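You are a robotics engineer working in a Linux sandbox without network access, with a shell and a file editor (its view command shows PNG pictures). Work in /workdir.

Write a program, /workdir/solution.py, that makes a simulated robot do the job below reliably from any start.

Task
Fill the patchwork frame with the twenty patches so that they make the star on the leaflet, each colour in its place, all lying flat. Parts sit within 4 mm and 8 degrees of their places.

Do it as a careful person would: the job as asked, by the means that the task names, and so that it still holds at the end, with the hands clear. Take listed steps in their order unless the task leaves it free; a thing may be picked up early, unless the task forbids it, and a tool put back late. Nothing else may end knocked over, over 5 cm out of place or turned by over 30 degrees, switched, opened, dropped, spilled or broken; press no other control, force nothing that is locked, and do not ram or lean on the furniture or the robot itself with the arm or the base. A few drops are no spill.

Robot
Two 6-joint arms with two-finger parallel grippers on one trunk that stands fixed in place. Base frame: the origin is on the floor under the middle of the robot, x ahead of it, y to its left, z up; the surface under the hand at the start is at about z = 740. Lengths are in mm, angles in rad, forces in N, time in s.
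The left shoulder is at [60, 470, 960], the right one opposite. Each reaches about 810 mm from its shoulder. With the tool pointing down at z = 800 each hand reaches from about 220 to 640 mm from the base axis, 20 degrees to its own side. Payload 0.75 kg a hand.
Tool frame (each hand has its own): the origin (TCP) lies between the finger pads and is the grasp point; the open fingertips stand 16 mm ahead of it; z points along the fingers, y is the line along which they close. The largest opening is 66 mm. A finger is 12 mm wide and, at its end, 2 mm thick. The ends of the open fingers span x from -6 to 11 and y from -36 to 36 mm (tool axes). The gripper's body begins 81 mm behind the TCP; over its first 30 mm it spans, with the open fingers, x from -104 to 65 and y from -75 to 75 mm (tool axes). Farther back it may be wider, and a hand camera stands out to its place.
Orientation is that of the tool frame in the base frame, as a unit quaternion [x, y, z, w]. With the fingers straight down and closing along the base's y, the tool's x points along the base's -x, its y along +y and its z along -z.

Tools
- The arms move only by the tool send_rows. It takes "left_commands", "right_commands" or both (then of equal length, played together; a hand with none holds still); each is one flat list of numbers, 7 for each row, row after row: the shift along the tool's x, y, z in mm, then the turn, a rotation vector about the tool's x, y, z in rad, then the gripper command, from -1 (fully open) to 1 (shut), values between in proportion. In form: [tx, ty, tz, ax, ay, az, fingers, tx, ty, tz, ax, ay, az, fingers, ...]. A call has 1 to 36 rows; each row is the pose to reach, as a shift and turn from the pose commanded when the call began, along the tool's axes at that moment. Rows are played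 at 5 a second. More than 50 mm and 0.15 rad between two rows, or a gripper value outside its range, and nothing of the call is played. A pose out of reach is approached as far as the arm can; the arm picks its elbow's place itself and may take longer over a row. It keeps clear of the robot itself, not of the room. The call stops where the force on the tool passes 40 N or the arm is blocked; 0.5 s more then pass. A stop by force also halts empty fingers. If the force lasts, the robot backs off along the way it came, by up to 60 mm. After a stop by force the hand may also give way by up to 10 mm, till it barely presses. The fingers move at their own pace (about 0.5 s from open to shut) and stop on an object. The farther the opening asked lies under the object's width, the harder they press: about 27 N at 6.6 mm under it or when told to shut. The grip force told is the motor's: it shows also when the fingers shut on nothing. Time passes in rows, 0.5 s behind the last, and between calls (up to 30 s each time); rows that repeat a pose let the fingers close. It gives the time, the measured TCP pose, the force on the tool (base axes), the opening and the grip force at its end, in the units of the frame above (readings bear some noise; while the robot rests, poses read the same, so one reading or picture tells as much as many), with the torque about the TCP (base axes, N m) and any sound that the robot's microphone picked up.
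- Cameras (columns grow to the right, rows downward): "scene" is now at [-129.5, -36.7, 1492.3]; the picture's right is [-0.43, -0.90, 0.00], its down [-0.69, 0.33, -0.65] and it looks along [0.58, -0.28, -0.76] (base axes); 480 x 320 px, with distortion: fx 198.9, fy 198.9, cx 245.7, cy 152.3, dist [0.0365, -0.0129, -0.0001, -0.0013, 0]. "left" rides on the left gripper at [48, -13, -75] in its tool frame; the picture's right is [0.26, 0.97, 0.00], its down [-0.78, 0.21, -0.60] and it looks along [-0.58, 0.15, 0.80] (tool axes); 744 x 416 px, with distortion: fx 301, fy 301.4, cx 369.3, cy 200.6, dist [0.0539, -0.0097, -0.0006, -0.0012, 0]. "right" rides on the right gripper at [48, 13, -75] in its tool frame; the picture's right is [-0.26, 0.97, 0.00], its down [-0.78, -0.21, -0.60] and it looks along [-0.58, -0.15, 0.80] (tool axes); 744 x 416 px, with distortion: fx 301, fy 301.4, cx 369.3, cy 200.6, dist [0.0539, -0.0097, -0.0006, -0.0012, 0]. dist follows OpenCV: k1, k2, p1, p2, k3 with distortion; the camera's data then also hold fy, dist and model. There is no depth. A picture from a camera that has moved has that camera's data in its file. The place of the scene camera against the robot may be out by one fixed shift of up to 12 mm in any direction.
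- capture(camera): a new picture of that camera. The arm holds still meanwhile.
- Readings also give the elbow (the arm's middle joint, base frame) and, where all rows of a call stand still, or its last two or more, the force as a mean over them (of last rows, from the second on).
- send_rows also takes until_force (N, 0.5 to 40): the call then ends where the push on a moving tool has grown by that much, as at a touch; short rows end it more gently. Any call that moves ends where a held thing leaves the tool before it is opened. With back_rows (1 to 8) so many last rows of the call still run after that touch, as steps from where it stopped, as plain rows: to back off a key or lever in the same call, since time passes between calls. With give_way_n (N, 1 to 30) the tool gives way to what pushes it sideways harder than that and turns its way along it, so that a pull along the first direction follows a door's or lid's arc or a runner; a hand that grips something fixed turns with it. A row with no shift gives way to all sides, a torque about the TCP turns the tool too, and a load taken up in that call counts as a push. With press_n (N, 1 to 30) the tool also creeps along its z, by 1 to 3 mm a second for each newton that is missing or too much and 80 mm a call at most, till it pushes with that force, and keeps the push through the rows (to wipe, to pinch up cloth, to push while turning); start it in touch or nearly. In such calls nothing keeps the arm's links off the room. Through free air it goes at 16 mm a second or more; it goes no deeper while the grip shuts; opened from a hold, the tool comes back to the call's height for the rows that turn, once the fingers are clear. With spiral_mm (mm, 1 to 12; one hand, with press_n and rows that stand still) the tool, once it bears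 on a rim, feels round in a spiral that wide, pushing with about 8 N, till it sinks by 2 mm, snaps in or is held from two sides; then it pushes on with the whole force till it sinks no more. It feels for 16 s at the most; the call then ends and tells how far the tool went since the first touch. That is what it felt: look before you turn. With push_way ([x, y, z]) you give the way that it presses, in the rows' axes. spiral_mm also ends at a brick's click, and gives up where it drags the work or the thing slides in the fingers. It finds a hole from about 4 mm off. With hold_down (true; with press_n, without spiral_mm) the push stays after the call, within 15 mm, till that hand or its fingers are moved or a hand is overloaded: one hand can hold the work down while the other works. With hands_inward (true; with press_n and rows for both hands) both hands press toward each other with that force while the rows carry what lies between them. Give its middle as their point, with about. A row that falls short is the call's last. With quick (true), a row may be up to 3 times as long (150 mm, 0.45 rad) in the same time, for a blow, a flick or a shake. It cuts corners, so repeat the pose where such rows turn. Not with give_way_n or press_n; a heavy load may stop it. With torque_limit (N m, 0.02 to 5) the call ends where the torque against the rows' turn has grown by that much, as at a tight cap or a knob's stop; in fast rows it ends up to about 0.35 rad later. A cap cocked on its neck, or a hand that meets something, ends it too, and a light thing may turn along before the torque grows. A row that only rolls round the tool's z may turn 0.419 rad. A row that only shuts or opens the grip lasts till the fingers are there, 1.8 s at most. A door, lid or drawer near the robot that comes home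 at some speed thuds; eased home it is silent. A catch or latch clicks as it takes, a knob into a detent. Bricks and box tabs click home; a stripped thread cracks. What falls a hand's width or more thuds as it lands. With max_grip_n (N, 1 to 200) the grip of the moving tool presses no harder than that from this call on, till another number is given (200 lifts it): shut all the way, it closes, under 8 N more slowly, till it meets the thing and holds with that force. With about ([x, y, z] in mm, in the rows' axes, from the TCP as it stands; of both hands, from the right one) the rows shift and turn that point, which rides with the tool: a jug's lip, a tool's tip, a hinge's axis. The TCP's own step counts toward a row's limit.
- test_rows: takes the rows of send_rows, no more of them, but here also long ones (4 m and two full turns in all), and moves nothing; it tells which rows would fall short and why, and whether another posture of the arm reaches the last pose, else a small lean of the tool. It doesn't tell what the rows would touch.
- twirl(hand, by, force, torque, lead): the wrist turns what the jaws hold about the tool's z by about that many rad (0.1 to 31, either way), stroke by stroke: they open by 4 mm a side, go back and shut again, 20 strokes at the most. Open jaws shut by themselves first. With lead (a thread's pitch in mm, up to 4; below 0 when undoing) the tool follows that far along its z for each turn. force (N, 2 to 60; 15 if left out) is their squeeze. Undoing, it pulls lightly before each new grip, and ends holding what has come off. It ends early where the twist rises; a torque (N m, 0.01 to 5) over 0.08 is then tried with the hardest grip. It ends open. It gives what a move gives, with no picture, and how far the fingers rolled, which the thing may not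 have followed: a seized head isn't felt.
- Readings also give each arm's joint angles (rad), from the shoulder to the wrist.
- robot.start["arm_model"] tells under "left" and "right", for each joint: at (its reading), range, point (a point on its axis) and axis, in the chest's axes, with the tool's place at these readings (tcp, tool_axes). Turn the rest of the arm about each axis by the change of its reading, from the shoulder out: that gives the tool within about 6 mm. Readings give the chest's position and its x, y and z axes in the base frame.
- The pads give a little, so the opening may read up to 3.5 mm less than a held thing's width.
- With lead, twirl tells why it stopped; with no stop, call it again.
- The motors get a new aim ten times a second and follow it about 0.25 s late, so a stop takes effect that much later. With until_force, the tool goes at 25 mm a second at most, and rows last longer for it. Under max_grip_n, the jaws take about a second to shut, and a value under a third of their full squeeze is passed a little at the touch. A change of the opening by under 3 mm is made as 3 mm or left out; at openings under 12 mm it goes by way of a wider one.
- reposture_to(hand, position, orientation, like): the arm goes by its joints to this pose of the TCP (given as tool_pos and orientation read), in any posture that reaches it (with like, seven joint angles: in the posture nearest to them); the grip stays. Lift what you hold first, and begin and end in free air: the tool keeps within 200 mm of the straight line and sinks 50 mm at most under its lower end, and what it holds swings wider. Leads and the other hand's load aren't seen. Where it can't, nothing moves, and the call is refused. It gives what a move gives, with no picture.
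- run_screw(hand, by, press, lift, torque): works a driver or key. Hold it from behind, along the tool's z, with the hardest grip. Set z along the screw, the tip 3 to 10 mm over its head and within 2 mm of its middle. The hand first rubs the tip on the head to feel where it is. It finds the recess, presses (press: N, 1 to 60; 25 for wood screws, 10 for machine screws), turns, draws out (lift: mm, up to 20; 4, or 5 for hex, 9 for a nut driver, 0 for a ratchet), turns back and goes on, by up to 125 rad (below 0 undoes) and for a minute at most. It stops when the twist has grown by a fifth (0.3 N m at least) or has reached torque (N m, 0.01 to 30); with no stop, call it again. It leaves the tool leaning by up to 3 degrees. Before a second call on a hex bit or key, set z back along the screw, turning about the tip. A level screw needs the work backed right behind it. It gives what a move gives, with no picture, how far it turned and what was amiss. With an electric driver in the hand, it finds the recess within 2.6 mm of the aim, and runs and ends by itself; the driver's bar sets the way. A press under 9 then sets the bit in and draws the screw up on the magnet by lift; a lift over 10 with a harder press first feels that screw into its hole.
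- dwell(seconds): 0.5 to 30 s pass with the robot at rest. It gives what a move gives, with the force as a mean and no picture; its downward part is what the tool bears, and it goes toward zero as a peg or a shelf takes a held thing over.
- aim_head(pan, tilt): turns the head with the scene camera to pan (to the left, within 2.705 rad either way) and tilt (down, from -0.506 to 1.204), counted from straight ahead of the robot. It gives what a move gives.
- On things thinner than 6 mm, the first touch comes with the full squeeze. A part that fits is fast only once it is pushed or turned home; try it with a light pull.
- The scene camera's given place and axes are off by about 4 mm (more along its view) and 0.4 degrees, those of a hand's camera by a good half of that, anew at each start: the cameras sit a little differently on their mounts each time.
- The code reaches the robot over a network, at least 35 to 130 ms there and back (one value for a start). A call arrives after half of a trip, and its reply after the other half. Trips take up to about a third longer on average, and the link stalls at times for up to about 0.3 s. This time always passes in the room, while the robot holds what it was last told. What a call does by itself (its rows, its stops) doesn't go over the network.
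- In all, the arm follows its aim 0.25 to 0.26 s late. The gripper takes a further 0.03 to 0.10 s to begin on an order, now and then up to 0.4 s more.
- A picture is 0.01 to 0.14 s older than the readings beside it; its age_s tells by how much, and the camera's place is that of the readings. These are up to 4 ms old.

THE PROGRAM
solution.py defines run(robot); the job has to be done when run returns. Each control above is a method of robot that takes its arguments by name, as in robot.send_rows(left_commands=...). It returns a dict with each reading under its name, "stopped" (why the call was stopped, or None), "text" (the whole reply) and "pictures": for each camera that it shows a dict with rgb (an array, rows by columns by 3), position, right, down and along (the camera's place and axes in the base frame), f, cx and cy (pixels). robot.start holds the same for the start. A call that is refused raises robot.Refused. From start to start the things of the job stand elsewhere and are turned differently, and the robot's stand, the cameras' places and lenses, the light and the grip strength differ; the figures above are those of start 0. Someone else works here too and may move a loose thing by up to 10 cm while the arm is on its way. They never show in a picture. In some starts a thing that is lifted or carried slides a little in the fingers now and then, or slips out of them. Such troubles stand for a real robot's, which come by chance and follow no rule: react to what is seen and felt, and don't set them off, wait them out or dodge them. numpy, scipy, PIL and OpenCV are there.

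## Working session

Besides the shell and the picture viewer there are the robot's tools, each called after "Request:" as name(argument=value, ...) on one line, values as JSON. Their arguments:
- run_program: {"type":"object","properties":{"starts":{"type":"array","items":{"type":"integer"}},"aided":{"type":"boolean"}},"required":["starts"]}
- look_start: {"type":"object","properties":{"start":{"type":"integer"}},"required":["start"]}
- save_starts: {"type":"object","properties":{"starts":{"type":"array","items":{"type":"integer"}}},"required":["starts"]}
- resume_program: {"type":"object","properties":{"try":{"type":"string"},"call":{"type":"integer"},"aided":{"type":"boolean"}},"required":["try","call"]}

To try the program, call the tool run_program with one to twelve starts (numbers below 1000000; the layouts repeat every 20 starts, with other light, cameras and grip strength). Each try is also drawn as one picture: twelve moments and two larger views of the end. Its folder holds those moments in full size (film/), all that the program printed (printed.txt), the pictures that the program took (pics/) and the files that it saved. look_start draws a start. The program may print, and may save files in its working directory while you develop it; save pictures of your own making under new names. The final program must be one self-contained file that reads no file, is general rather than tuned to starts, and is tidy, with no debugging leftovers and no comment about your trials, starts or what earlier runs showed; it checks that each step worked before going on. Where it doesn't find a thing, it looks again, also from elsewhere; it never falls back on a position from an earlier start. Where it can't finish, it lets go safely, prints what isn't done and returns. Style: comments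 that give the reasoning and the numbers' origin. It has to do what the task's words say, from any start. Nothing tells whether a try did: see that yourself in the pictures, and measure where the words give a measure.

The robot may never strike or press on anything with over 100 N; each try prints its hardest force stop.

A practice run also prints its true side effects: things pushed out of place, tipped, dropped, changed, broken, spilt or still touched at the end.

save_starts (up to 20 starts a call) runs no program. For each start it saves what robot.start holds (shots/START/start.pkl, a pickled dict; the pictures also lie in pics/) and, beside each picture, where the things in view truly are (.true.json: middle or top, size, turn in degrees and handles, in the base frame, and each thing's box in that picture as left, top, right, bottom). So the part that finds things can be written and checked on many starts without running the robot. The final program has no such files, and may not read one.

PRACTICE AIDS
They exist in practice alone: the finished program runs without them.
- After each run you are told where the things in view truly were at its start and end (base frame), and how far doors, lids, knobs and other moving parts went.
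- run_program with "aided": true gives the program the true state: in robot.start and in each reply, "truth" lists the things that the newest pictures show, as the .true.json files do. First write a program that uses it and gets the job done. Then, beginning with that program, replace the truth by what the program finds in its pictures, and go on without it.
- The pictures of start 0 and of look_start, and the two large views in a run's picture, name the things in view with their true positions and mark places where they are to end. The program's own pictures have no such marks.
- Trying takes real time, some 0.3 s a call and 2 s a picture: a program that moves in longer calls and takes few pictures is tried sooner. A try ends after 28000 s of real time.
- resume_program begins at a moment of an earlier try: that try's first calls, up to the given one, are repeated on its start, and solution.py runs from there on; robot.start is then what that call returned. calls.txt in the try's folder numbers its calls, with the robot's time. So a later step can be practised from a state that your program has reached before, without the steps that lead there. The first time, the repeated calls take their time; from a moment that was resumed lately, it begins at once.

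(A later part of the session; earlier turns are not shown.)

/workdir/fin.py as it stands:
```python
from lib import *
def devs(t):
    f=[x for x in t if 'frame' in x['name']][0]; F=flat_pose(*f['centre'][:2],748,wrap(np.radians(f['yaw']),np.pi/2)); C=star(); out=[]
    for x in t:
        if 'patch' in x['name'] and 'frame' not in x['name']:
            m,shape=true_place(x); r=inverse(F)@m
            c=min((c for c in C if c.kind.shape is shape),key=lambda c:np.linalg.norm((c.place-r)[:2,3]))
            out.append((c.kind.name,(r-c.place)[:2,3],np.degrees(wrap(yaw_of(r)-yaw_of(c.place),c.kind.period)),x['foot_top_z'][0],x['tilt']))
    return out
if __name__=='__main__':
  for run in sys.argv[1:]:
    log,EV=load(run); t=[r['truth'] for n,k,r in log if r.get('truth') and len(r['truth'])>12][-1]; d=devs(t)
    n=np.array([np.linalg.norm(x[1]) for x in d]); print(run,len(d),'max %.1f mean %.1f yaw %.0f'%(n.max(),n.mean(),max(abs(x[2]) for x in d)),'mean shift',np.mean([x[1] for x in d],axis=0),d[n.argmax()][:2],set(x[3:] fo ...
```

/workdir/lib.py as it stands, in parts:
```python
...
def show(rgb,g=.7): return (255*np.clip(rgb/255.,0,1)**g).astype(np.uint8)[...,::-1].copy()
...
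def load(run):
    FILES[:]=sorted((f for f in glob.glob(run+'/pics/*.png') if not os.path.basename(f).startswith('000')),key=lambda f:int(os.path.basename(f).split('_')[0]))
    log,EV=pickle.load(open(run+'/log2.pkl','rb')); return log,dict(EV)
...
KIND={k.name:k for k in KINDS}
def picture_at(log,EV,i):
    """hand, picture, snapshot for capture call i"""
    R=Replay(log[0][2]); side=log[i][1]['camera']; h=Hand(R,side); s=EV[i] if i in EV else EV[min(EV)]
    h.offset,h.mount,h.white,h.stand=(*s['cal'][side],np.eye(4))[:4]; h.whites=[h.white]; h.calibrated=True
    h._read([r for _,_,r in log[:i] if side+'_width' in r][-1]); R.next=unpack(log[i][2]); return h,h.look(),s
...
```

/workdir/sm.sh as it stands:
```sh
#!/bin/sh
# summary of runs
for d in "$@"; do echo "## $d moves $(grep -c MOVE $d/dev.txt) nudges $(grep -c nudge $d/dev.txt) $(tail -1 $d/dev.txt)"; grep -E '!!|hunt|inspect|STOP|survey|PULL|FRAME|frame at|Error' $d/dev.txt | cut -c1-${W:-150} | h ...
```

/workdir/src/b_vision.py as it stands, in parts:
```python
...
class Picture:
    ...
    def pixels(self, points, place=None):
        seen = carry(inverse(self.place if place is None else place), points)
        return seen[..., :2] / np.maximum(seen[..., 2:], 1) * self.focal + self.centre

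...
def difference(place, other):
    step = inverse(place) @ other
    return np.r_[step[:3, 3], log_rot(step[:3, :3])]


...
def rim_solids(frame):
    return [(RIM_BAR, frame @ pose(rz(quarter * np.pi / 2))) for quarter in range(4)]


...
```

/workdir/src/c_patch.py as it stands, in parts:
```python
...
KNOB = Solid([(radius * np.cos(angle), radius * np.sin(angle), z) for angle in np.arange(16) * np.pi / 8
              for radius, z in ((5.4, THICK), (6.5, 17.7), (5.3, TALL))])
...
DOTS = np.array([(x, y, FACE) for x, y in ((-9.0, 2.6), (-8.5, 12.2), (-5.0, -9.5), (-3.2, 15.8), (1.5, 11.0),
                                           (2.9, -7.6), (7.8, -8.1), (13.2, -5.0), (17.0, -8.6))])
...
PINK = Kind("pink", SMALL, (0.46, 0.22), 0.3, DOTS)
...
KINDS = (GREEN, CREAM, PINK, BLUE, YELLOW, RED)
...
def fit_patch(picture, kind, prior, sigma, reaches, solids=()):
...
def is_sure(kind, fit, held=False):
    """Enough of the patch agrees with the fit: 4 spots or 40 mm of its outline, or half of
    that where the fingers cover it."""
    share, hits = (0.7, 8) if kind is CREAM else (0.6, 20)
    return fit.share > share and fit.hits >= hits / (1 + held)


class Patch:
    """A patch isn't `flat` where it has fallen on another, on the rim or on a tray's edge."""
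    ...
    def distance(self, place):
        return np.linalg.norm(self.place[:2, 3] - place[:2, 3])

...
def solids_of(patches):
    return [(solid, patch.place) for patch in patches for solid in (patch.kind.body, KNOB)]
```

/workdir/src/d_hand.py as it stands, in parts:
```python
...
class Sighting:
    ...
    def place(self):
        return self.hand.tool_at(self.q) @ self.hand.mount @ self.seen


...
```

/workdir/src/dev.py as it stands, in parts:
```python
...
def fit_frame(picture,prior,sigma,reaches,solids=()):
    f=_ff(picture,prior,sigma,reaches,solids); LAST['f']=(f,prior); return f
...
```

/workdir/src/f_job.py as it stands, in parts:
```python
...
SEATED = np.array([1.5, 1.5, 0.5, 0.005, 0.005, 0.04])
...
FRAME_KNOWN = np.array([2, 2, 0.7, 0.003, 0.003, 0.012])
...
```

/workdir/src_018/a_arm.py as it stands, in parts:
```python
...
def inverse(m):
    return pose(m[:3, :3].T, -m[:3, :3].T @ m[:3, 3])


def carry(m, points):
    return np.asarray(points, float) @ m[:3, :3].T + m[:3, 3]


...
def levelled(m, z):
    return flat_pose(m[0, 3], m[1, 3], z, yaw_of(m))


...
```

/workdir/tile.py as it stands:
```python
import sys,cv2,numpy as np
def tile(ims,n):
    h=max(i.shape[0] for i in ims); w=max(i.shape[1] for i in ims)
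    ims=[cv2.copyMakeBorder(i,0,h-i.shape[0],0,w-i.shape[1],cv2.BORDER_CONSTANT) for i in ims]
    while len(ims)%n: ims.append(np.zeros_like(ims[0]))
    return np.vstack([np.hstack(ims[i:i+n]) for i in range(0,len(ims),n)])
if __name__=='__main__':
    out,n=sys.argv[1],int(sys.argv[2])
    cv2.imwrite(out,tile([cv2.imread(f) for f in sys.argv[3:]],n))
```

Request:
run_program(starts=[120,121,123,137], aided=true)

```text
start 120: the program ran to its end; ended at 1412 s after 678 calls; force stops 0; side effects: none; picture: runs/020_start120/film.png
truly, at the start (base frame, mm): patchwork frame middle [533.0, -149.0, 748.0], turned -88.0 degrees; square patch middle [543.0, -309.0, 755.0], turned 143.0 degrees; large triangle patch middle [608.0, -453.0, 755.0], turned -91.0 degrees; small triangle patch middle [396.0, -397.0, 755.0], turned -83.0 degrees; small triangle patch middle [403.0, 200.0, 755.0], turned -178.0 degrees; square patch middle [395.0, -306.0, 755.0], turned 175.0 degrees; square patch middle [553.0, 193.0, 755.0], turned 86.0 degrees; large triangle patch middle [612.0, -317.0, 755.0], turned 83.0 degrees; small triangle patch middle [398.0, 129.0, 755.0], turned 87.0 degrees; small triangle patch middle [470.0, -469.0, 755.0], turned -3.0 degrees; square patch middle [469.0, 46.0, 755.0], turned 170.0 degrees; square patch middle [479.0, 198.0, 755.0], turned -91.0 degrees; large triangle patch middle [610.0, 56.0, 755.0], turned -97.0 degrees; small triangle patch middle [466.0, -321.0, 755.0], turned -174.0 degrees; small triangle patch middle [544.0, -469.0, 755.0], turned 5.0 degrees; square patch middle [396.0, -459.0, 755.0], turned 141.0 degrees
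truly, at the end (base frame, mm): patchwork frame middle [576.0, -133.0, 748.0], turned -88.0 degrees; square patch middle [518.0, -197.0, 759.0], turned -88.0 degrees; large triangle patch middle [515.0, -137.0, 759.0], turned 92.0 degrees; small triangle patch middle [552.0, -75.0, 759.0], turned 2.0 degrees; small triangle patch middle [595.0, -73.0, 759.0], turned 92.0 degrees; square patch middle [553.0, -114.0, 759.0], turned -88.0 degrees; square patch middle [638.0, -192.0, 759.0], turned -88.0 degrees; large triangle patch middle [576.0, -195.0, 759.0], turned -178.0 degrees; small triangle patch middle [635.0, -110.0, 759.0], turned -88.0 degrees; small triangle patch middle [514.0, -115.0, 759.0], turned -178.0 degrees; square patch middle [594.0, -114.0, 759.0], turned -178.0 degrees; square patch middle [513.0, -77.0, 759.0], turned 3.0 degrees; large triangle patch middle [637.0, -132.0, 759.0], turned -88.0 degrees; small triangle patch middle [517.0, -158.0, 759.0], turned 94.0 degrees; small triangle patch middle [556.0, -195.0, 759.0], turned -88.0 degrees; square patch middle [597.0, -155.0, 759.0], turned 2.0 degrees
The star is complete.

start 121: the program ran to its end; ended at 1186 s after 568 calls; force stops 0; side effects: none; picture: runs/020_start121/film.png
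truly, at the start (base frame, mm): patchwork frame middle [337.0, -74.0, 748.0], turned 92.0 degrees; square patch middle [442.0, -269.0, 755.0], turned -178.0 degrees; large triangle patch middle [508.0, -403.0, 755.0], turned -91.0 degrees; small triangle patch middle [296.0, -347.0, 755.0], turned -83.0 degrees; small triangle patch middle [292.0, 239.0, 755.0], turned -174.0 degrees; square patch middle [294.0, -269.0, 755.0], turned 178.0 degrees; square patch middle [442.0, 241.0, 755.0], turned 90.0 degrees; large triangle patch middle [508.0, -287.0, 755.0], turned -96.0 degrees; small triangle patch middle [292.0, 167.0, 755.0], turned 91.0 degrees; small triangle patch middle [370.0, -419.0, 755.0], turned -3.0 degrees; square patch middle [373.0, 118.0, 755.0], turned 10.0 degrees; square patch middle [368.0, 241.0, 755.0], turned -87.0 degrees; large triangle patch middle [508.0, 107.0, 755.0], turned -94.0 degrees; small triangle patch middle [366.0, -271.0, 755.0], turned -174.0 degrees; small triangle patch middle [438.0, -379.0, 755.0], turned 139.0 degrees; square patch middle [294.0, -421.0, 755.0], turned -87.0 degrees
truly, at the end (base frame, mm): patchwork frame middle [268.0, -73.0, 748.0], turned 93.0 degrees; square patch middle [332.0, -131.0, 759.0], turned -177.0 degrees; large triangle patch middle [272.0, -134.0, 759.0], turned -177.0 degrees; small triangle patch middle [210.0, -97.0, 759.0], turned 96.0 degrees; small triangle patch middle [209.0, -56.0, 759.0], turned -176.0 degrees; square patch middle [290.0, -93.0, 759.0], turned -178.0 degrees; square patch middle [206.0, -16.0, 759.0], turned -177.0 degrees; large triangle patch middle [329.0, -72.0, 759.0], turned -87.0 degrees; small triangle patch middle [245.0, -15.0, 759.0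], turned 3.0 degrees; small triangle patch middle [249.0, -135.0, 759.0], turned -87.0 degrees; square patch middle [288.0, -51.0, 759.0], turned 3.0 degrees; square patch middle [210.0, -137.0, 759.0], turned 93.0 degrees; large triangle patch middle [207.0, -76.0, 759.0], turned 93.0 degrees; small triangle patch middle [328.0, -50.0, 759.0], turned -87.0 degrees; small triangle patch middle [329.0, -93.0, 759.0], turned 3.0 degrees; square patch middle [247.0, -54.0, 759.0], turned -88.0 degrees
The star is complete.

start 123: the program ran to its end; ended at 1327 s after 618 calls; force stops 0; side effects: none; picture: runs/020_start123/film.png
truly, at the start (base frame, mm): patchwork frame middle [501.0, -35.0, 748.0], turned -76.0 degrees; square patch middle [492.0, -219.0, 755.0], turned -178.0 degrees; large triangle patch middle [558.0, -353.0, 755.0], turned -91.0 degrees; small triangle patch middle [346.0, -297.0, 755.0], turned -83.0 degrees; small triangle patch middle [351.0, 307.0, 755.0], turned -176.0 degrees; square patch middle [325.0, -227.0, 755.0], turned 84.0 degrees; square patch middle [501.0, 304.0, 755.0], turned 88.0 degrees; large triangle patch middle [558.0, -237.0, 755.0], turned -96.0 degrees; small triangle patch middle [349.0, 235.0, 755.0], turned 89.0 degrees; small triangle patch middle [420.0, -369.0, 755.0], turned -3.0 degrees; square patch middle [422.0, 154.0, 755.0], turned 172.0 degrees; square patch middle [427.0, 306.0, 755.0], turned -89.0 degrees; large triangle patch middle [572.0, 140.0, 755.0], turned 66.0 degrees; small triangle patch middle [416.0, -221.0, 755.0], turned -174.0 degrees; small triangle patch middle [494.0, -369.0, 755.0], turned 5.0 degrees; square patch middle [344.0, -371.0, 755.0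], turned -87.0 degrees
truly, at the end (base frame, mm): patchwork frame middle [533.0, -49.0, 748.0], turned -75.0 degrees; square patch middle [490.0, -123.0, 759.0], turned 15.0 degrees; large triangle patch middle [473.0, -64.0, 759.0], turned 105.0 degrees; small triangle patch middle [569.0, -101.0, 759.0], turned -166.0 degrees; small triangle patch middle [538.0, 14.0, 759.0], turned 104.0 degrees; square patch middle [508.0, -33.0, 759.0], turned -165.0 degrees; square patch middle [607.0, -92.0, 759.0], turned 104.0 degrees; large triangle patch middle [547.0, -108.0, 759.0], turned -165.0 degrees; small triangle patch middle [585.0, -13.0, 759.0], turned -76.0 degrees; small triangle patch middle [527.0, -112.0, 759.0], turned -75.0 degrees; square patch middle [518.0, -73.0, 759.0], turned 14.0 degrees; square patch middle [576.0, 25.0, 759.0], turned 15.0 degrees; large triangle patch middle [516.0, 10.0, 759.0], turned 15.0 degrees; small triangle patch middle [479.0, -84.0, 759.0], turned 105.0 degrees; small triangle patch middle [469.0, -43.0, 759.0], turned -164.0 degrees; square patch middle [559.0, -63.0, 759.0], turned -165.0 degrees
The star is complete.

start 137: the program ran to its end; ended at 1578 s after 700 calls; force stops 0; side effects: none; picture: runs/020_start137/film.png
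truly, at the start (base frame, mm): patchwork frame middle [515.0, -85.0, 748.0], turned -93.0 degrees; square patch middle [540.0, -270.0, 755.0], turned 179.0 degrees; large triangle patch middle [599.0, -407.0, 755.0], turned -94.0 degrees; small triangle patch middle [429.0, -341.0, 755.0], turned 29.0 degrees; small triangle patch middle [385.0, 231.0, 755.0], turned -174.0 degrees; square patch middle [404.0, -252.0, 755.0], turned 100.0 degrees; square patch middle [535.0, 235.0, 755.0], turned 90.0 degrees; large triangle patch middle [605.0, -291.0, 755.0], turned -99.0 degrees; small triangle patch middle [385.0, 160.0, 755.0], turned 91.0 degrees; small triangle patch middle [460.0, -416.0, 755.0], turned -6.0 degrees; square patch middle [461.0, 82.0, 755.0], turned 174.0 degrees; square patch middle [461.0, 234.0, 755.0], turned -87.0 degrees; large triangle patch middle [678.0, 210.0, 751.0], turned -98.0 degrees; small triangle patch middle [464.0, -268.0, 755.0], turned -177.0 degrees; small triangle patch middle [534.0, -419.0, 755.0], turned 2.0 degrees; square patch middle [532.0, -358.0, 755.0], turned 96.0 degrees
truly, at the end (base frame, mm): patchwork frame middle [552.0, -96.0, 748.0], turned -92.0 degrees; square patch middle [489.0, -154.0, 759.0], turned -2.0 degrees; large triangle patch middle [491.0, -94.0, 759.0], turned 87.0 degrees; small triangle patch middle [570.0, -156.0, 759.0], turned 177.0 degrees; small triangle patch middle [575.0, -38.0, 759.0], turned 87.0 degrees; square patch middle [532.0, -75.0, 759.0], turned -93.0 degrees; square patch middle [615.0, -38.0, 759.0], turned -2.0 degrees; large triangle patch middle [549.0, -157.0, 759.0], turned 177.0 degrees; small triangle patch middle [613.0, -76.0, 759.0], turned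 -93.0 degrees; small triangle patch middle [492.0, -72.0, 759.0], turned 177.0 degrees; square patch middle [573.0, -77.0, 759.0], turned 177.0 degrees; square patch middle [493.0, -33.0, 759.0], turned -2.0 degrees; large triangle patch middle [613.0, -98.0, 759.0], turned -92.0 degrees; small triangle patch middle [491.0, -115.0, 759.0], turned 88.0 degrees; small triangle patch middle [528.0, -156.0, 759.0], turned -92.0 degrees; square patch middle [572.0, -117.0, 759.0], turned -2.0 degrees
The star is complete.
```

```bash
cd /workdir && export OMP_NUM_THREADS=1 OPENBLAS_NUM_THREADS=1 && W=190 N=14 ./sm.sh runs/020_*; grep -h pushed runs/020_*/dev.txt; python3 fin.py runs/020_*; python3 t53.py runs/020_*; for d in runs/020_*; do grep -h -E 'INSPECT|inspect' $d/dev.txt | cut -c1-24 | tr '\n' ' '; echo; done
```

```text
## runs/020_start120 moves 31 nudges 153  678  1412 END pics 162 real 1033 cpu 95
  77   189 survey [ 532.6 -151.4  747.4    2.1] [4, 4, 4, 4, 2, 2] [-4.6  2.3 -0.5 12.5 -0.4 18.7] [ 25.3  -9.   -2.4 -85.6   6.   16.9]
  77   189 PULL [ 532.6 -151.4  747.4    2.1] [65. 25.  0.]
  86   214 FRAME AGAIN 0.91/239 d[-0.1 -0.   0.3  0.   0.  -0. ]
  88   217 frame at [ 594.7 -125.7  747.4    2.2]
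  88   217 PULL [ 594.7 -125.7  747.4    2.2] [-20. -10.   0.]
  96   235 FRAME AGAIN 0.95/181 d[ 0.5  0.3 -0.2 -0.  -0.   0.1]
  98   238 frame at [ 576.6 -135.6  747.4    2.3]
 492  1070 !! watch_held Setback('the patch has slid in the fingers')
 510  1096 !! watch_held Setback('the patch has slid in the fingers')
 555  1183 !! confirm Setback('a blue patch has shifted')
 677  1405 inspect True 0.6/0 1.2/0 0.7/0 1.4/1 1.9/0 1.0/0 0.8/0 0.8/0 0.5/0 2.1/0 1.2/0 1.4/0 1.4/2 2.4/1 1.8/0 0.3/0 2.1/0 1.9/0 2.2/0 2.3/0
## runs/020_start121 moves 25 nudges 126  568  1186 END pics 149 real 873 cpu 82
  78   209 survey [336.9 -78.  747.8   1.6] [4, 4, 4, 4, 2, 2] [  5.9   9.3  -7.3 -52.4  33.9  -2.3] [ -9.   -5.8   0.6   1.3 -21.  -54.4]
  78   209 PULL [336.9 -78.  747.8   1.6] [-100.    0.    0.]
  89   241 FRAME AGAIN 0.87/176 d[ 0.3 -0.2  0.5 -0.  -0.   0. ]
  93   250 frame at [244.  -78.  747.8   1.5]
  93   250 PULL [244.  -78.  747.8   1.5] [30.  0.  0.]
 100   267 FRAME AGAIN 0.89/175 d[-0.1  0.   0.3 -0.  -0.  -0.1]
 102   270 frame at [267.5 -76.5 747.8   2.1]
 417   869 inspect False 0.9/0 1.7/0 1.0/1 1.6/1 119.5/13 0.4/1 1.0/0 0.4/0 1.0/0 221.0/4 1.5/0 1.6/0 83.5/90 84.3/90 163.9/13 1.2/0 1.5/0 1.7/0 2.4/0 178.2/4
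 495  1031 hunt True []
 495  1031 !! confirm Setback('a yellow patch is not where it was')
 567  1179 inspect True 1.3/0 1.8/0 2.0/1 1.8/0 1.8/0 0.2/1 1.4/0 0.7/0 2.4/0 0.3/0 1.4/0 0.8/0 0.5/3 1.1/1 1.3/0 1.0/0 1.5/0 1.6/0 2.5/0 0.9/0
## runs/020_start123 moves 26 nudges 146  618  1327 END pics 154 real 952 cpu 96
  77   196 survey [504.6 -29.4 747.6  14.1] [4, 4, 4, 4, 2, 2] [ -1.7   2.1   0.4  35.6 -39.3  -0.5] [-5.  11.3 -6.8 48.   9.7 15.7]
  77   196 PULL [504.6 -29.4 747.6  14.1] [65.  0.  0.]
  86   225 FRAME AGAIN 1.00/210 d[ 0.1 -0.1 -0.3  0.  -0.1  0. ]
  88   228 frame at [563.  -23.7 747.6  15.1]
  88   228 PULL [563.  -23.7 747.6  15.1] [-30. -20.   0.]
  97   246 FRAME AGAIN 0.99/205 d[ 0.3  0.1  0.   0.  -0.1 -0. ]
  99   248 frame at [536.5 -43.5 747.6  14.9]
 584  1234 inspect False 2.5/0 0.8/1 2.4/0 1.2/0 1.3/0 0.8/0 1.5/0 1.7/1 3.1/0 2.2/1 0.4/0 1.5/0 1.7/1 1.4/2 0.8/0 0.9/0 0.7/0 1.0/0 0.1/1 1.8/0
 617  1320 inspect True 1.3/0 0.4/1 1.4/0 1.6/0 1.3/0 0.3/0 1.5/0 1.3/1 1.4/0 2.2/1 0.7/0 1.2/0 1.6/1 0.9/1 0.5/0 1.0/0 1.1/0 1.0/0 0.6/0 1.7/0
## runs/020_start137 moves 31 nudges 136  700  1578 END pics 182 real 1096 cpu 120
  78   201 survey [510.5 -86.  747.6  -3.7] [4, 4, 4, 4, 2, 2] [-8.5 -6.8 -9.6 14.9 41.1  2.5] [ -4.5 -12.3   3.1   1.2   3.4 -54.6]
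  78   201 PULL [510.5 -86.  747.6  -3.7] [65.  0.  0.]
  87   228 FRAME AGAIN 0.97/198 d[-0.1 -0.2 -0.1  0.  -0.   0. ]
  89   231 frame at [569.3 -80.2 747.6  -3. ]
  89   231 PULL [569.3 -80.2 747.6  -3. ] [-20. -20.   0.]
  96   245 FRAME AGAIN 0.97/191 d[ 0.1 -0.3 -0.3  0.  -0.1  0. ]
  98   247 frame at [548.1 -98.8 747.6  -2.5]
 245   555 hunt True []
 245   555 !! confirm Setback('a cream patch is not where it was')
 457  1007 !! confirm Setback('a blue patch has shifted')
 605  1328 inspect False 1.6/0 1.0/0 1.9/0 1.6/0 0.5/0 1.4/0 0.8/0 1.8/0 1.9/0 2.6/0 1.0/0 0.8/0 1.1/1 1.9/1 1.3/0 0.6/0 0.7/0 0.8/1 1.9/0 1.4/0
 635  1404 inspect False 1.8/0 1.0/0 1.9/0 1.8/0 0.6/0 1.5/0 0.8/0 1.8/0 4.3/0 0.8/0 1.0/0 0.8/0 1.2/1 2.0/1 1.3/0 0.6/0 0.6/0 0.6/1 1.8/0 1.4/0
 665  1480 inspect False 1.7/0 0.9/0 1.8/0 1.6/0 0.5/0 1.5/0 0.8/0 1.9/0 2.9/1 0.9/0 1.0/0 0.7/0 1.1/1 2.0/1 1.3/0 0.6/0 0.7/0 0.7/1 1.9/0 1.4/0
 699  1571 inspect True 1.4/0 0.9/0 1.7/0 1.7/0 0.2/0 1.5/0 0.4/0 1.9/0 0.5/0 0.9/0 1.0/0 0.7/0 1.1/1 2.1/1 1.3/0 0.6/0 0.7/0 0.7/1 1.8/0 1.4/0
  88   217 pushed; reachable False
  93   250 pushed; reachable False
  88   228 pushed; reachable False
  89   231 pushed; reachable False
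runs/020_start120 15 max 2.9 mean 1.8 yaw 2 mean shift [-0.75 -1.28] ('cream', array([-2.16, -1.94])) {(748.0, 0)}
runs/020_start121 15 max 2.4 mean 1.4 yaw 3 mean shift [ 0.49 -0.71] ('blue', array([ 2.1 , -1.15])) {(748.0, 0)}
runs/020_start123 15 max 2.5 mean 1.3 yaw 1 mean shift [-0.48  0.41] ('blue', array([-2.2 ,  1.15])) {(748.0, 0)}
runs/020_start137 15 max 2.0 mean 1.1 yaw 1 mean shift [-0.34 -0.07] ('pink', array([-0.91, -1.78])) {(748.0, 0)}
020_start120 true max 3.1 [-2.42 -1.93 -1.86 -0.97] mean diff [ 0.12 -0.51] sd [0.37 0.34] yaw 2.2 -88.0
020_start121 true max 2.3 [-0.58 -2.26 -0.63 -2.2 ] mean diff [ 0.13 -0.17] sd [0.38 0.26] yaw 2.3 93.0
020_start123 true max 2.6 [-2.24  1.24 -1.57  0.67] mean diff [-0.5  -0.21] sd [0.39 0.59] yaw 15.1 -75.0
020_start137 true max 2.1 [1.03 1.88 1.54 0.83] mean diff [-0.21 -0.22] sd [0.45 0.47] yaw -2.7 -92.0
rms mean diff [0.29 0.31] sd [0.4  0.42] max [2.14 2.33 2.56 3.09]
 663  1375 INSPECT  677  1405 inspect True  
 398   814 INSPECT  417   869 inspect False  550  1130 INSPECT  567  1179 inspect True  
 563  1175 INSPECT  584  1234 inspect False  597  1261 INSPECT  617  1320 inspect True  
 585  1267 INSPECT  605  1328 inspect False  618  1356 INSPECT  635  1404 inspect False  648  1431 INSPECT  665  1480 inspect False  679  1509 INSPECT  699  1571 inspect True  
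```

View /workdir/runs/020_start123/film.png

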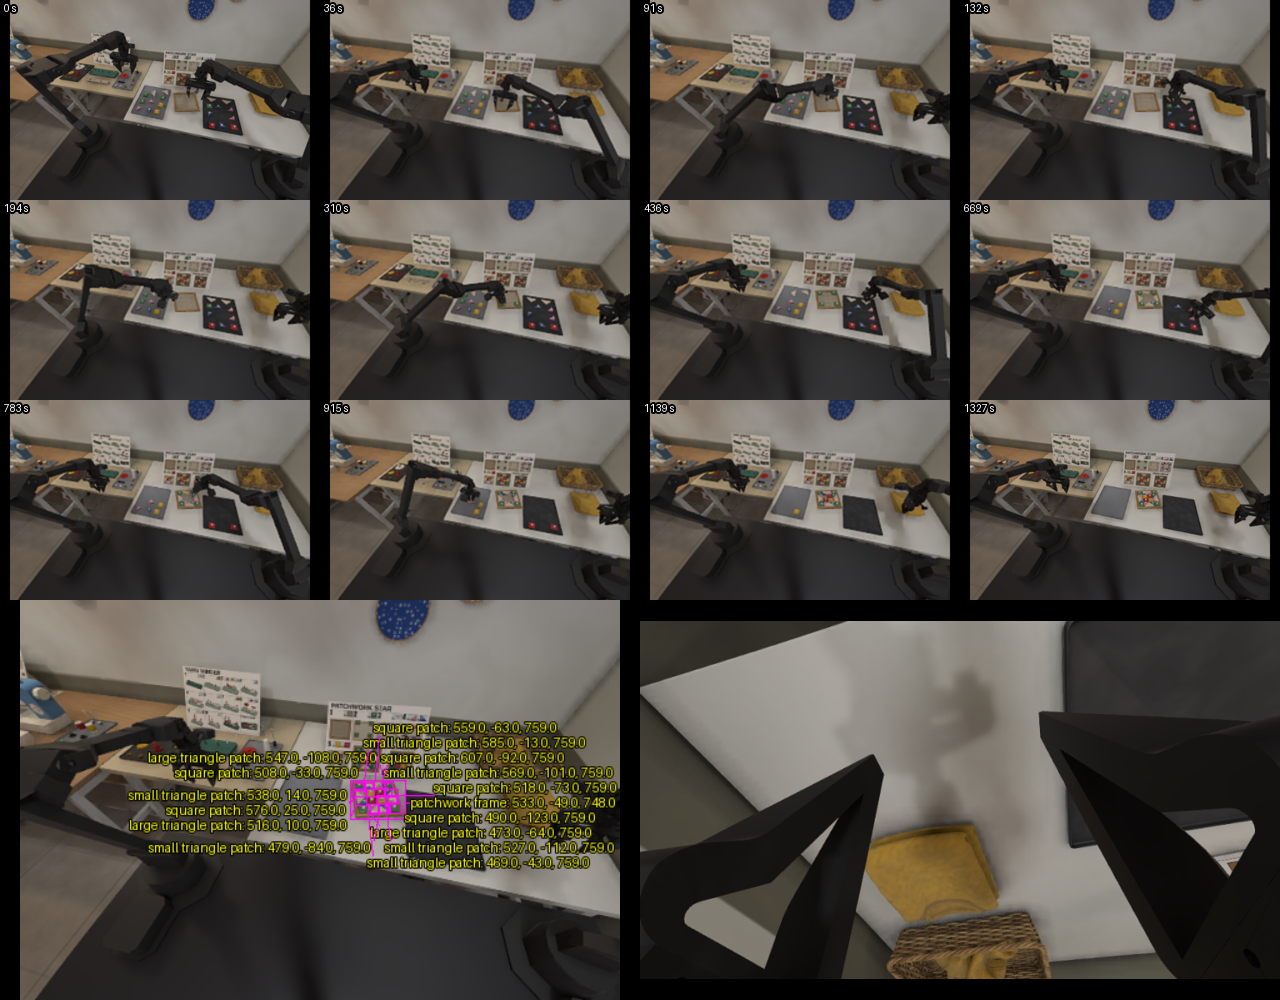

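```bash
cd /workdir && awk '$1>=604 && $1<=680' runs/020_start137/dev.txt | grep -v -E 'refit [a-z]+  True|frame 0|frame 1' | cut -c1-150 | head -60
```

```text
 605  1328    refit red  False 1.00/15 d[-0.4 -0.   0.  -0.  -0.  -0.3]
 605  1328    refit green  False 0.00/0 d[0. 0. 0. 0. 0. 0.]
 605  1328    refit blue  False 1.00/8 d[ 1.  -0.8  0.1 -0.  -0.  -1.3]
 605  1328    refit pink  False 0.00/0 d[0. 0. 0. 0. 0. 0.]
 605  1328 inspect False 1.6/0 1.0/0 1.9/0 1.6/0 0.5/0 1.4/0 0.8/0 1.8/0 1.9/0 2.6/0 1.0/0 0.8/0 1.1/1 1.9/1 1.3/0 0.6/0 0.7/0 0.8/1 1.9/0 1.4/0
 605  1328 == MOVE right red [527.8 -72.9 747.4 177.3] -> cell 9 [528.1 -74.6 747.5 177.4] grip 60 lean 15 cost 0.7
 610  1344       nudge [-2.1 -0.7 -0.6] -> [0.5 0.6 0.5] -0.0 True
 611  1346       nudge [ 0.5  0.6 12.5] -> [ 0.1 -0.5 -0.1] -0.0 False
 612  1348    picked width 11.0 [-0.5  0.  30.3]
 613  1348    refit red held True 0.96/44 d[ 1.1  1.7 -0.2  0.1 -0.1 -0.1]
 614  1350       nudge [-2.3  1.3 -0.8] -> [ 1.1 -0.3 -0.6] 0.2 True
 615  1352       nudge [ 1.1 -0.3 -0.6] -> [-0.4  0.3 -0.4] 0.1 True
 618  1356    LAID off packed [ 0.3 -0.  -0.3] 0.1 deg
 618  1356 INSPECT
 620  1360    refit green  False 0.00/0 d[0. 0. 0. 0. 0. 0.]
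 620  1360    refit green  False 0.00/0 d[0. 0. 0. 0. 0. 0.]
 620  1360    refit pink  False 0.00/0 d[0. 0. 0. 0. 0. 0.]
 620  1360    refit pink  False 0.96/19 d[-0.2  0.4 -0.1  0.  -0.  -0.6]
 620  1360    refit cream  False 1.00/4 d[-0.1 -0.1  0.1 -0.   0.   0.3]
 623  1370    refit yellow  False 0.00/0 d[0. 0. 0. 0. 0. 0.]
 623  1370    refit yellow  False 1.00/8 d[-0.2  0.4  0.  -0.  -0.  -0.3]
 623  1370    refit cream  False 0.00/0 d[0. 0. 0. 0. 0. 0.]
 623  1370    refit blue  False 0.94/16 d[-0.1 -0.1  0.1  0.  -0.   0.4]
 623  1370    refit red  False 0.00/0 d[0. 0. 0. 0. 0. 0.]
 623  1370    refit green  False 1.00/4 d[-0.1 -0.  -0.  -0.  -0.   0.2]
 623  1370    refit pink  False 0.00/0 d[0. 0. 0. 0. 0. 0.]
 625  1374    refit blue  False 0.95/10 d[-0.6 -0.   0.   0.   0.  -0.8]
 627  1377    refit red  False 0.52/33 d[-0.1 -3.7  0.1 -0.  -0.  -0.3]
 627  1377    refit green  False 0.00/0 d[0. 0. 0. 0. 0. 0.]
 627  1377    refit pink  False 1.00/10 d[-0.2 -0.3  0.1  0.  -0.  -1.9]
 633  1399    refit yellow  False 1.00/5 d[ 0.5  0.   0.  -0.  -0.   0.2]
 633  1399    refit yellow  False 0.00/0 d[0. 0. 0. 0. 0. 0.]
 633  1399    refit green  False 0.00/0 d[0. 0. 0. 0. 0. 0.]
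 633  1399    refit cream  False 0.00/0 d[0. 0. 0. 0. 0. 0.]
 633  1399    refit blue  False 0.00/0 d[0. 0. 0. 0. 0. 0.]
 633  1399    refit red  False 0.00/0 d[0. 0. 0. 0. 0. 0.]
 633  1399    refit green  False 0.00/0 d[0. 0. 0. 0. 0. 0.]
 633  1399    refit green  False 0.00/0 d[0. 0. 0. 0. 0. 0.]
 633  1399    refit pink  False 0.00/0 d[0. 0. 0. 0. 0. 0.]
 633  1399    refit blue  False 0.00/0 d[0. 0. 0. 0. 0. 0.]
 633  1399    refit pink  False 0.00/0 d[0. 0. 0. 0. 0. 0.]
 633  1399    refit pink  False 1.00/12 d[ 2.4 -0.3  0.3  0.   0.   0.5]
 633  1399    refit cream  False 0.00/0 d[0. 0. 0. 0. 0. 0.]
 633  1399    refit blue  False 0.00/0 d[0. 0. 0. 0. 0. 0.]
 635  1404    refit green  False 0.00/0 d[0. 0. 0. 0. 0. 0.]
 635  1404    refit green  False 1.00/4 d[-4.5 -0.2 -0.   0.   0.  -0.4]
 635  1404    refit blue  False 0.95/8 d[-0.2  0.   0.  -0.  -0.   0.4]
 635  1404    refit blue  False 1.00/16 d[ 0.6 -0.2  0.1  0.  -0.  -0.7]
 635  1404    refit pink  False 0.50/2 d[-3.3  1.2  0.2  0.   0.  -1.5]
 635  1404    refit pink  False 0.00/0 d[0. 0. 0. 0. 0. 0.]
 635  1404 inspect False 1.8/0 1.0/0 1.9/0 1.8/0 0.6/0 1.5/0 0.8/0 1.8/0 4.3/0 0.8/0 1.0/0 0.8/0 1.2/1 2.0/1 1.3/0 0.6/0 0.6/0 0.6/1 1.8/0 1.4/0
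 635  1404 == MOVE right pink [581.9 -44.1 747.1  87.5] -> cell 8 [579.2 -45.8 747.2  87.3] grip 142 lean 25 cost 4.3
 640  1422       nudge [-0.8 -1.1  9. ] -> [-0.4 -0.9  1.2] -0.0 False
 641  1423       nudge [-0.4 -0.9  1.2] -> [0.2 0.7 1.6] -0.0 False
 642  1424       nudge [0.2 0.7 1.6] -> [-0.7 -1.5 -1.3] 0.1 False
 643  1426    picked width 11.0 [-3.7  0.  29.2]
 644  1426    refit pink held True 0.98/40 d[-0.2 -0.1  0.5 -0.  -0.1 -0. ]
 645  1428       nudge [ 1.3  1.9 -0. ] -> [ 0.6 -0.4 -0.7] -0.2 True
 648  1431    LAID off packed [ 0.  -1.   0.5] -0.1 deg
 648  1431 INSPECT
```

```bash
cd /workdir && export OMP_NUM_THREADS=1 OPENBLAS_NUM_THREADS=1 && cat > t58.py <<'P'
from lib import *
run=sys.argv[1]; x,y,a,b=map(float,sys.argv[2:6]); log,EV=load(run)
for i in sorted(EV):
    if a<=i<=b and log[i][2].get('truth'):
        T=log[i][2]['truth']; f=[t for t in T if 'frame' in t['name']]
        t=min((t for t in T if 'frame' not in t['name']),key=lambda t:np.hypot(t['centre'][0]-x,t['centre'][1]-y))
        s=EV[i]; n,pl=min(s['patches'],key=lambda p:np.hypot(p[1][0,3]-x,p[1][1,3]-y))
        print(i,log[i][1]['camera'],t['centre'],t['yaw'],f and f[0]['centre'],'est before',n,(inverse(s['frame'])@pl)[:2,3],s['frame'][:2,3])
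P
python3 t58.py runs/020_start137 582 -40 585 700
```

```text
585 right [576.0, -37.0, 759.0] 88.0 [552.0, -96.0, 748.0] est before pink [29.2  53.28] [547.76 -97.41]
587 right [576.0, -37.0, 759.0] 88.0 [552.0, -96.0, 748.0] est before pink [29.26 53.56] [547.79 -97.49]
590 right [576.0, -37.0, 759.0] 88.0 [552.0, -96.0, 748.0] est before pink [29.26 53.56] [547.75 -97.48]
592 right [576.0, -37.0, 759.0] 88.0 [552.0, -96.0, 748.0] est before pink [29.26 53.56] [547.81 -97.81]
594 right [576.0, -37.0, 759.0] 88.0 [552.0, -96.0, 748.0] est before pink [29.26 53.56] [548.06 -97.78]
597 right [576.0, -37.0, 759.0] 88.0 [552.0, -96.0, 748.0] est before pink [29.26 53.56] [547.56 -96.95]
600 right [576.0, -37.0, 759.0] 88.0 [552.0, -96.0, 748.0] est before pink [29.26 53.56] [547.34 -97.55]
602 right [576.0, -37.0, 759.0] 88.0 [552.0, -96.0, 748.0] est before pink [29.26 53.56] [547.88 -97.75]
605 left [576.0, -37.0, 759.0] 88.0 [552.0, -96.0, 748.0] est before pink [29.57 53.41] [548.   -97.25]
608 right [576.0, -37.0, 759.0] 88.0 [552.0, -96.0, 748.0] est before pink [29.64 53.07] [547.8  -96.22]
613 right [576.0, -37.0, 759.0] 88.0 [552.0, -96.0, 748.0] est before pink [29.64 53.07] [547.8  -96.22]
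618 right [576.0, -37.0, 759.0] 88.0 [552.0, -96.0, 748.0] est before pink [29.64 53.07] [547.85 -97.97]
620 right [576.0, -37.0, 759.0] 88.0 [552.0, -96.0, 748.0] est before pink [29.64 53.07] [547.92 -97.95]
623 right [576.0, -37.0, 759.0] 88.0 [552.0, -96.0, 748.0] est before pink [29.64 53.07] [547.89 -97.45]
625 right [576.0, -37.0, 759.0] 88.0 [552.0, -96.0, 748.0] est before pink [32.98 55.87] [547.71 -97.66]
627 right [576.0, -37.0, 759.0] 88.0 [552.0, -96.0, 748.0] est before pink [32.98 55.87] [548.16 -97.76]
630 right [576.0, -37.0, 759.0] 88.0 [552.0, -96.0, 748.0] est before pink [32.98 55.87] [547.75 -97.23]
633 right [576.0, -37.0, 759.0] 88.0 [552.0, -96.0, 748.0] est before pink [32.98 55.87] [547.67 -97.4 ]
635 right [576.0, -37.0, 759.0] 88.0 [552.0, -96.0, 748.0] est before pink [32.98 55.87] [547.88 -97.58]
638 right [576.0, -37.0, 759.0] 88.0 [552.0, -96.0, 748.0] est before pink [31.33 54.8 ] [548.03 -97.39]
644 right [576.0, -36.0, 759.0] 88.0 [552.0, -96.0, 748.0] est before pink [28.94 53.  ] [548.03 -97.39]
648 right [576.0, -38.0, 759.0] 87.0 [552.0, -96.0, 748.0] est before pink [28.94 51.38] [548.   -97.83]
650 right [576.0, -38.0, 759.0] 87.0 [552.0, -96.0, 748.0] est before pink [28.8  52.02] [547.73 -97.5 ]
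653 right [576.0, -38.0, 759.0] 87.0 [552.0, -96.0, 748.0] est before pink [28.8  52.02] [547.63 -97.51]
655 right [576.0, -38.0, 759.0] 87.0 [552.0, -96.0, 748.0] est before pink [32.09 54.88] [547.93 -97.65]
657 right [576.0, -38.0, 759.0] 87.0 [552.0, -96.0, 748.0] est before pink [32.09 54.88] [548.01 -97.72]
660 right [576.0, -38.0, 759.0] 87.0 [552.0, -96.0, 748.0] est before pink [32.09 54.88] [547.87 -97.26]
663 right [576.0, -38.0, 759.0] 87.0 [552.0, -96.0, 748.0] est before pink [32.09 54.88] [547.75 -97.51]
665 right [576.0, -38.0, 759.0] 87.0 [552.0, -96.0, 748.0] est before pink [32.09 54.88] [547.95 -97.35]
668 right [576.0, -38.0, 759.0] 87.0 [552.0, -96.0, 748.0] est before pink [30.48 53.64] [547.98 -97.2 ]
674 right [576.0, -37.0, 759.0] 87.0 [552.0, -96.0, 748.0] est before pink [28.52 51.56] [547.98 -97.2 ]
679 right [575.0, -38.0, 759.0] 87.0 [552.0, -96.0, 748.0] est before pink [28.26 51.73] [547.81 -97.73]
681 right [575.0, -38.0, 759.0] 87.0 [552.0, -96.0, 748.0] est before pink [27.72 52.26] [548.16 -97.65]
684 right [575.0, -38.0, 759.0] 87.0 [552.0, -96.0, 748.0] est before pink [27.72 52.26] [547.8  -97.69]
686 right [575.0, -38.0, 759.0] 87.0 [552.0, -96.0, 748.0] est before pink [27.72 52.26] [547.79 -97.59]
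688 right [575.0, -38.0, 759.0] 87.0 [552.0, -96.0, 748.0] est before pink [27.72 52.26] [548.24 -97.71]
691 right [575.0, -38.0, 759.0] 87.0 [552.0, -96.0, 748.0] est before pink [27.72 52.26] [547.74 -96.99]
694 right [575.0, -38.0, 759.0] 87.0 [552.0, -96.0, 748.0] est before pink [27.72 52.26] [547.55 -97.68]
696 right [575.0, -38.0, 759.0] 87.0 [552.0, -96.0, 748.0] est before pink [27.72 52.26] [547.93 -97.8 ]
699 left [575.0, -38.0, 759.0] 87.0 [552.0, -96.0, 748.0] est before pink [27.74 51.94] [547.84 -97.37]
```

```bash
cd /workdir && export OMP_NUM_THREADS=1 OPENBLAS_NUM_THREADS=1 && grep -E '^ 623 .*pink' runs/020_start137/dev.txt; cat > t59.py <<'P'
from lib import *
log,EV=load('runs/020_start137'); h,p,s=picture_at(log,EV,623); s2=EV[625]
im=show(p.colour*230); out=[]
for S,c in ((s,(0,255,0)),(s2,(0,0,255))):
    n,pl=min(S['patches'],key=lambda q:np.hypot(q[1][0,3]-582,q[1][1,3]+44)); u,v=p.pixels(pl[:3,3]).astype(int) if not out else (u,v)
    k=6; a=cv2.resize(im[max(v-50,0):v+40,u-50:u+50],None,fx=k,fy=k,interpolation=cv2.INTER_CUBIC); o=np.array([u-50,max(v-50,0)])
    for so in (PINK.body,KNOB): cv2.polylines(a,[cv2.convexHull(((p.pixels(carry(pl,so.corners))-o+.5)*k).astype(np.int32))],True,c,1,cv2.LINE_AA)
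    for d in p.pixels(carry(pl,DOTS)): cv2.circle(a,tuple(((d-o+.5)*k).astype(int)),3,c,1)
    out.append(a)
    P=[Patch(KIND[m],q) for m,q in s['patches']]; solids=solids_of([q for q in P if 15<q.distance(pl)<75])+rim_solids(s2['frame'])
    for r in ((8,5,3),(3,3)):
        f=fit_patch(p,PINK,pl,2*SEATED,r,solids); print(r,f.share,f.hits,difference(pl,f.place)*[1,1,1,57,57,57],np.sqrt(np.diag(f.covariance))[:2],np.linalg.norm(pl[:3,3]-p.place[:3,3]))
cv2.imwrite('v/a.png',np.hstack(out))
P
python3 t59.py
```

```text
 623  1370    refit pink  False 0.00/0 d[0. 0. 0. 0. 0. 0.]
 623  1370    refit pink  True 0.92/22 d[ 2.8 -3.3 -0.  -0.   0.  -0.1]
 623  1370    refit pink  True 0.89/56 d[ 0.1 -0.   0.4 -0.  -0.  -0. ]
(8, 5, 3) 0.0 0 [0. 0. 0. 0. 0. 0.] [3. 3.] 192.3685662777028
(3, 3) 0.0 0 [0. 0. 0. 0. 0. 0.] [3. 3.] 192.3685662777028
(8, 5, 3) 0.9166666666666669 22 [ 0.01  0.01 -0.   -0.   -0.   -0.01] [2.13 2.13] 194.65543660063952
(3, 3) 0.9166666666666669 22 [ 0.01  0.01 -0.   -0.   -0.   -0.01] [2.13 2.13] 194.65543660063952
```

View /workdir/v/a.png

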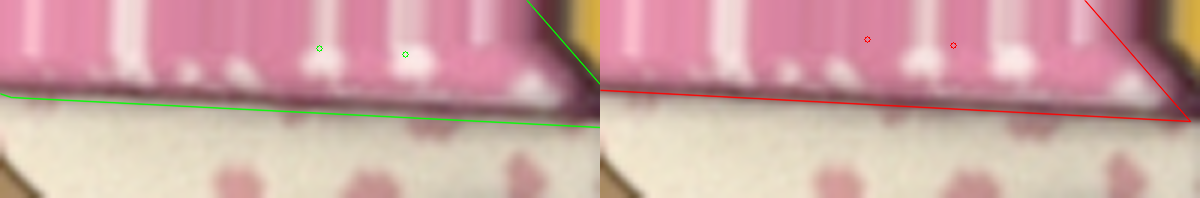

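```bash
cd /workdir && export OMP_NUM_THREADS=1 OPENBLAS_NUM_THREADS=1 && cat > t60.py <<'P'
# inspect views: spread of the fit against its miss from the final estimate
from lib import *
import re
rows=[]
for run in sys.argv[1:]:
    log,EV=load(run); txt=open(run+'/dev.txt').read(); a=int(re.findall(r'(\d+) +\d+ INSPECT',txt)[-1]); last=EV[max(EV)]
    for i in sorted(EV):
        if i<=a: continue
        h,p,s=picture_at(log,EV,i); P=[Patch(KIND[n],inverse(last['frame'])@pl) for n,pl in last['patches']]
        for q in P: q.place=s['frame']@q.place
        f=fit_frame(p,levelled(s['frame'],last['frame'][2,3]),FRAME_KNOWN,(8,5,3),solids_of(P))
        for q in P: q.place=f.place@inverse(s['frame'])@q.place
        print(run[-3:],i,'frame',f.hits,np.sqrt(np.diag(f.covariance))[[0,1,5]]*[1,1,100])
        for q in P:
            d=np.linalg.norm(q.place[:3,3]-p.place[:3,3])
            if d>220: continue
            g=fit_patch(p,q.kind,levelled(q.place,f.place[2,3]),2*SEATED,(8,5,3),solids_of([o for o in P if o.distance(q.place)<75 and o is not q])+rim_solids(f.place))
            if is_sure(q.kind,g): rows.append((KINDS.index(q.kind),np.sqrt(np.linalg.eigvalsh(g.covariance[:2,:2]).max()),np.degrees(np.sqrt(g.covariance[5,5])),q.distance(g.place),abs(np.degrees(difference(q.place,g.place)[5])),d))
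R=np.array(rows)
for lo,hi in ((0,.25),(.25,.35),(.35,.5),(.5,.7),(.7,1),(1,5)):
    m=(R[:,1]>=lo)&(R[:,1]<hi)
    if m.any(): print(lo,hi,m.sum(),np.bincount(R[m,0].astype(int),minlength=6),'rms',np.sqrt((R[m,3:5]**2).mean(0)),'max',R[m,3:5].max(0),'yaw sd',R[m,2].mean())
P
python3 t60.py runs/020_*
```

```text
120 665 frame 114 [0.37 0.23 0.29]
120 667 frame 190 [0.11 0.11 0.15]
120 669 frame 121 [0.22 0.18 0.23]
120 671 frame 68 [0.26 0.78 0.32]
120 673 frame 82 [0.34 0.37 0.35]
120 675 frame 133 [0.14 0.49 0.15]
120 677 frame 116 [0.18 0.31 0.26]
121 553 frame 123 [0.23 0.18 0.23]
121 555 frame 141 [0.16 0.15 0.21]
121 557 frame 140 [0.18 0.15 0.22]
121 559 frame 116 [0.21 0.19 0.18]
121 562 frame 83 [0.29 0.19 0.3 ]
121 564 frame 181 [0.09 0.22 0.17]
121 567 frame 126 [0.21 0.3  0.32]
123 600 frame 75 [0.22 0.37 0.21]
123 602 frame 95 [0.22 0.17 0.16]
123 605 frame 119 [0.14 0.52 0.39]
123 607 frame 107 [0.22 0.44 0.35]
123 610 frame 145 [0.14 0.14 0.29]
123 612 frame 129 [0.19 0.19 0.28]
123 614 frame 177 [0.17 0.23 0.17]
123 617 frame 164 [0.17 0.2  0.18]
137 681 frame 93 [0.17 0.29 0.23]
137 684 frame 84 [0.2  0.38 0.19]
137 686 frame 147 [0.14 0.15 0.17]
137 688 frame 107 [0.3  0.18 0.31]
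137 691 frame 110 [0.16 0.18 0.24]
137 694 frame 80 [0.13 0.85 0.39]
137 696 frame 90 [0.16 0.21 0.25]
137 699 frame 48 [0.45 0.57 0.49]
0 0.25 35 [5 7 4 6 8 5] rms [0.33 0.19] max [0.69 0.51] yaw sd 0.461586700198917
0.25 0.35 37 [ 4  7 10  6  3  7] rms [0.32 0.33] max [0.71 1.18] yaw sd 0.5341979463222989
0.35 0.5 67 [ 5 22 12 16  8  4] rms [0.38 0.43] max [1.23 1.39] yaw sd 0.6087660465102074
0.5 0.7 87 [13 18 17 22  8  9] rms [0.46 0.28] max [1.92 1.01] yaw sd 0.6116140497532649
0.7 1 78 [15 16 15 13  9 10] rms [0.48 0.43] max [1.47 1.19] yaw sd 0.7302436008166094
1 5 26 [10  5  2  2  6  1] rms [0.64 0.32] max [1.46 0.99] yaw sd 1.1110358329124574
```

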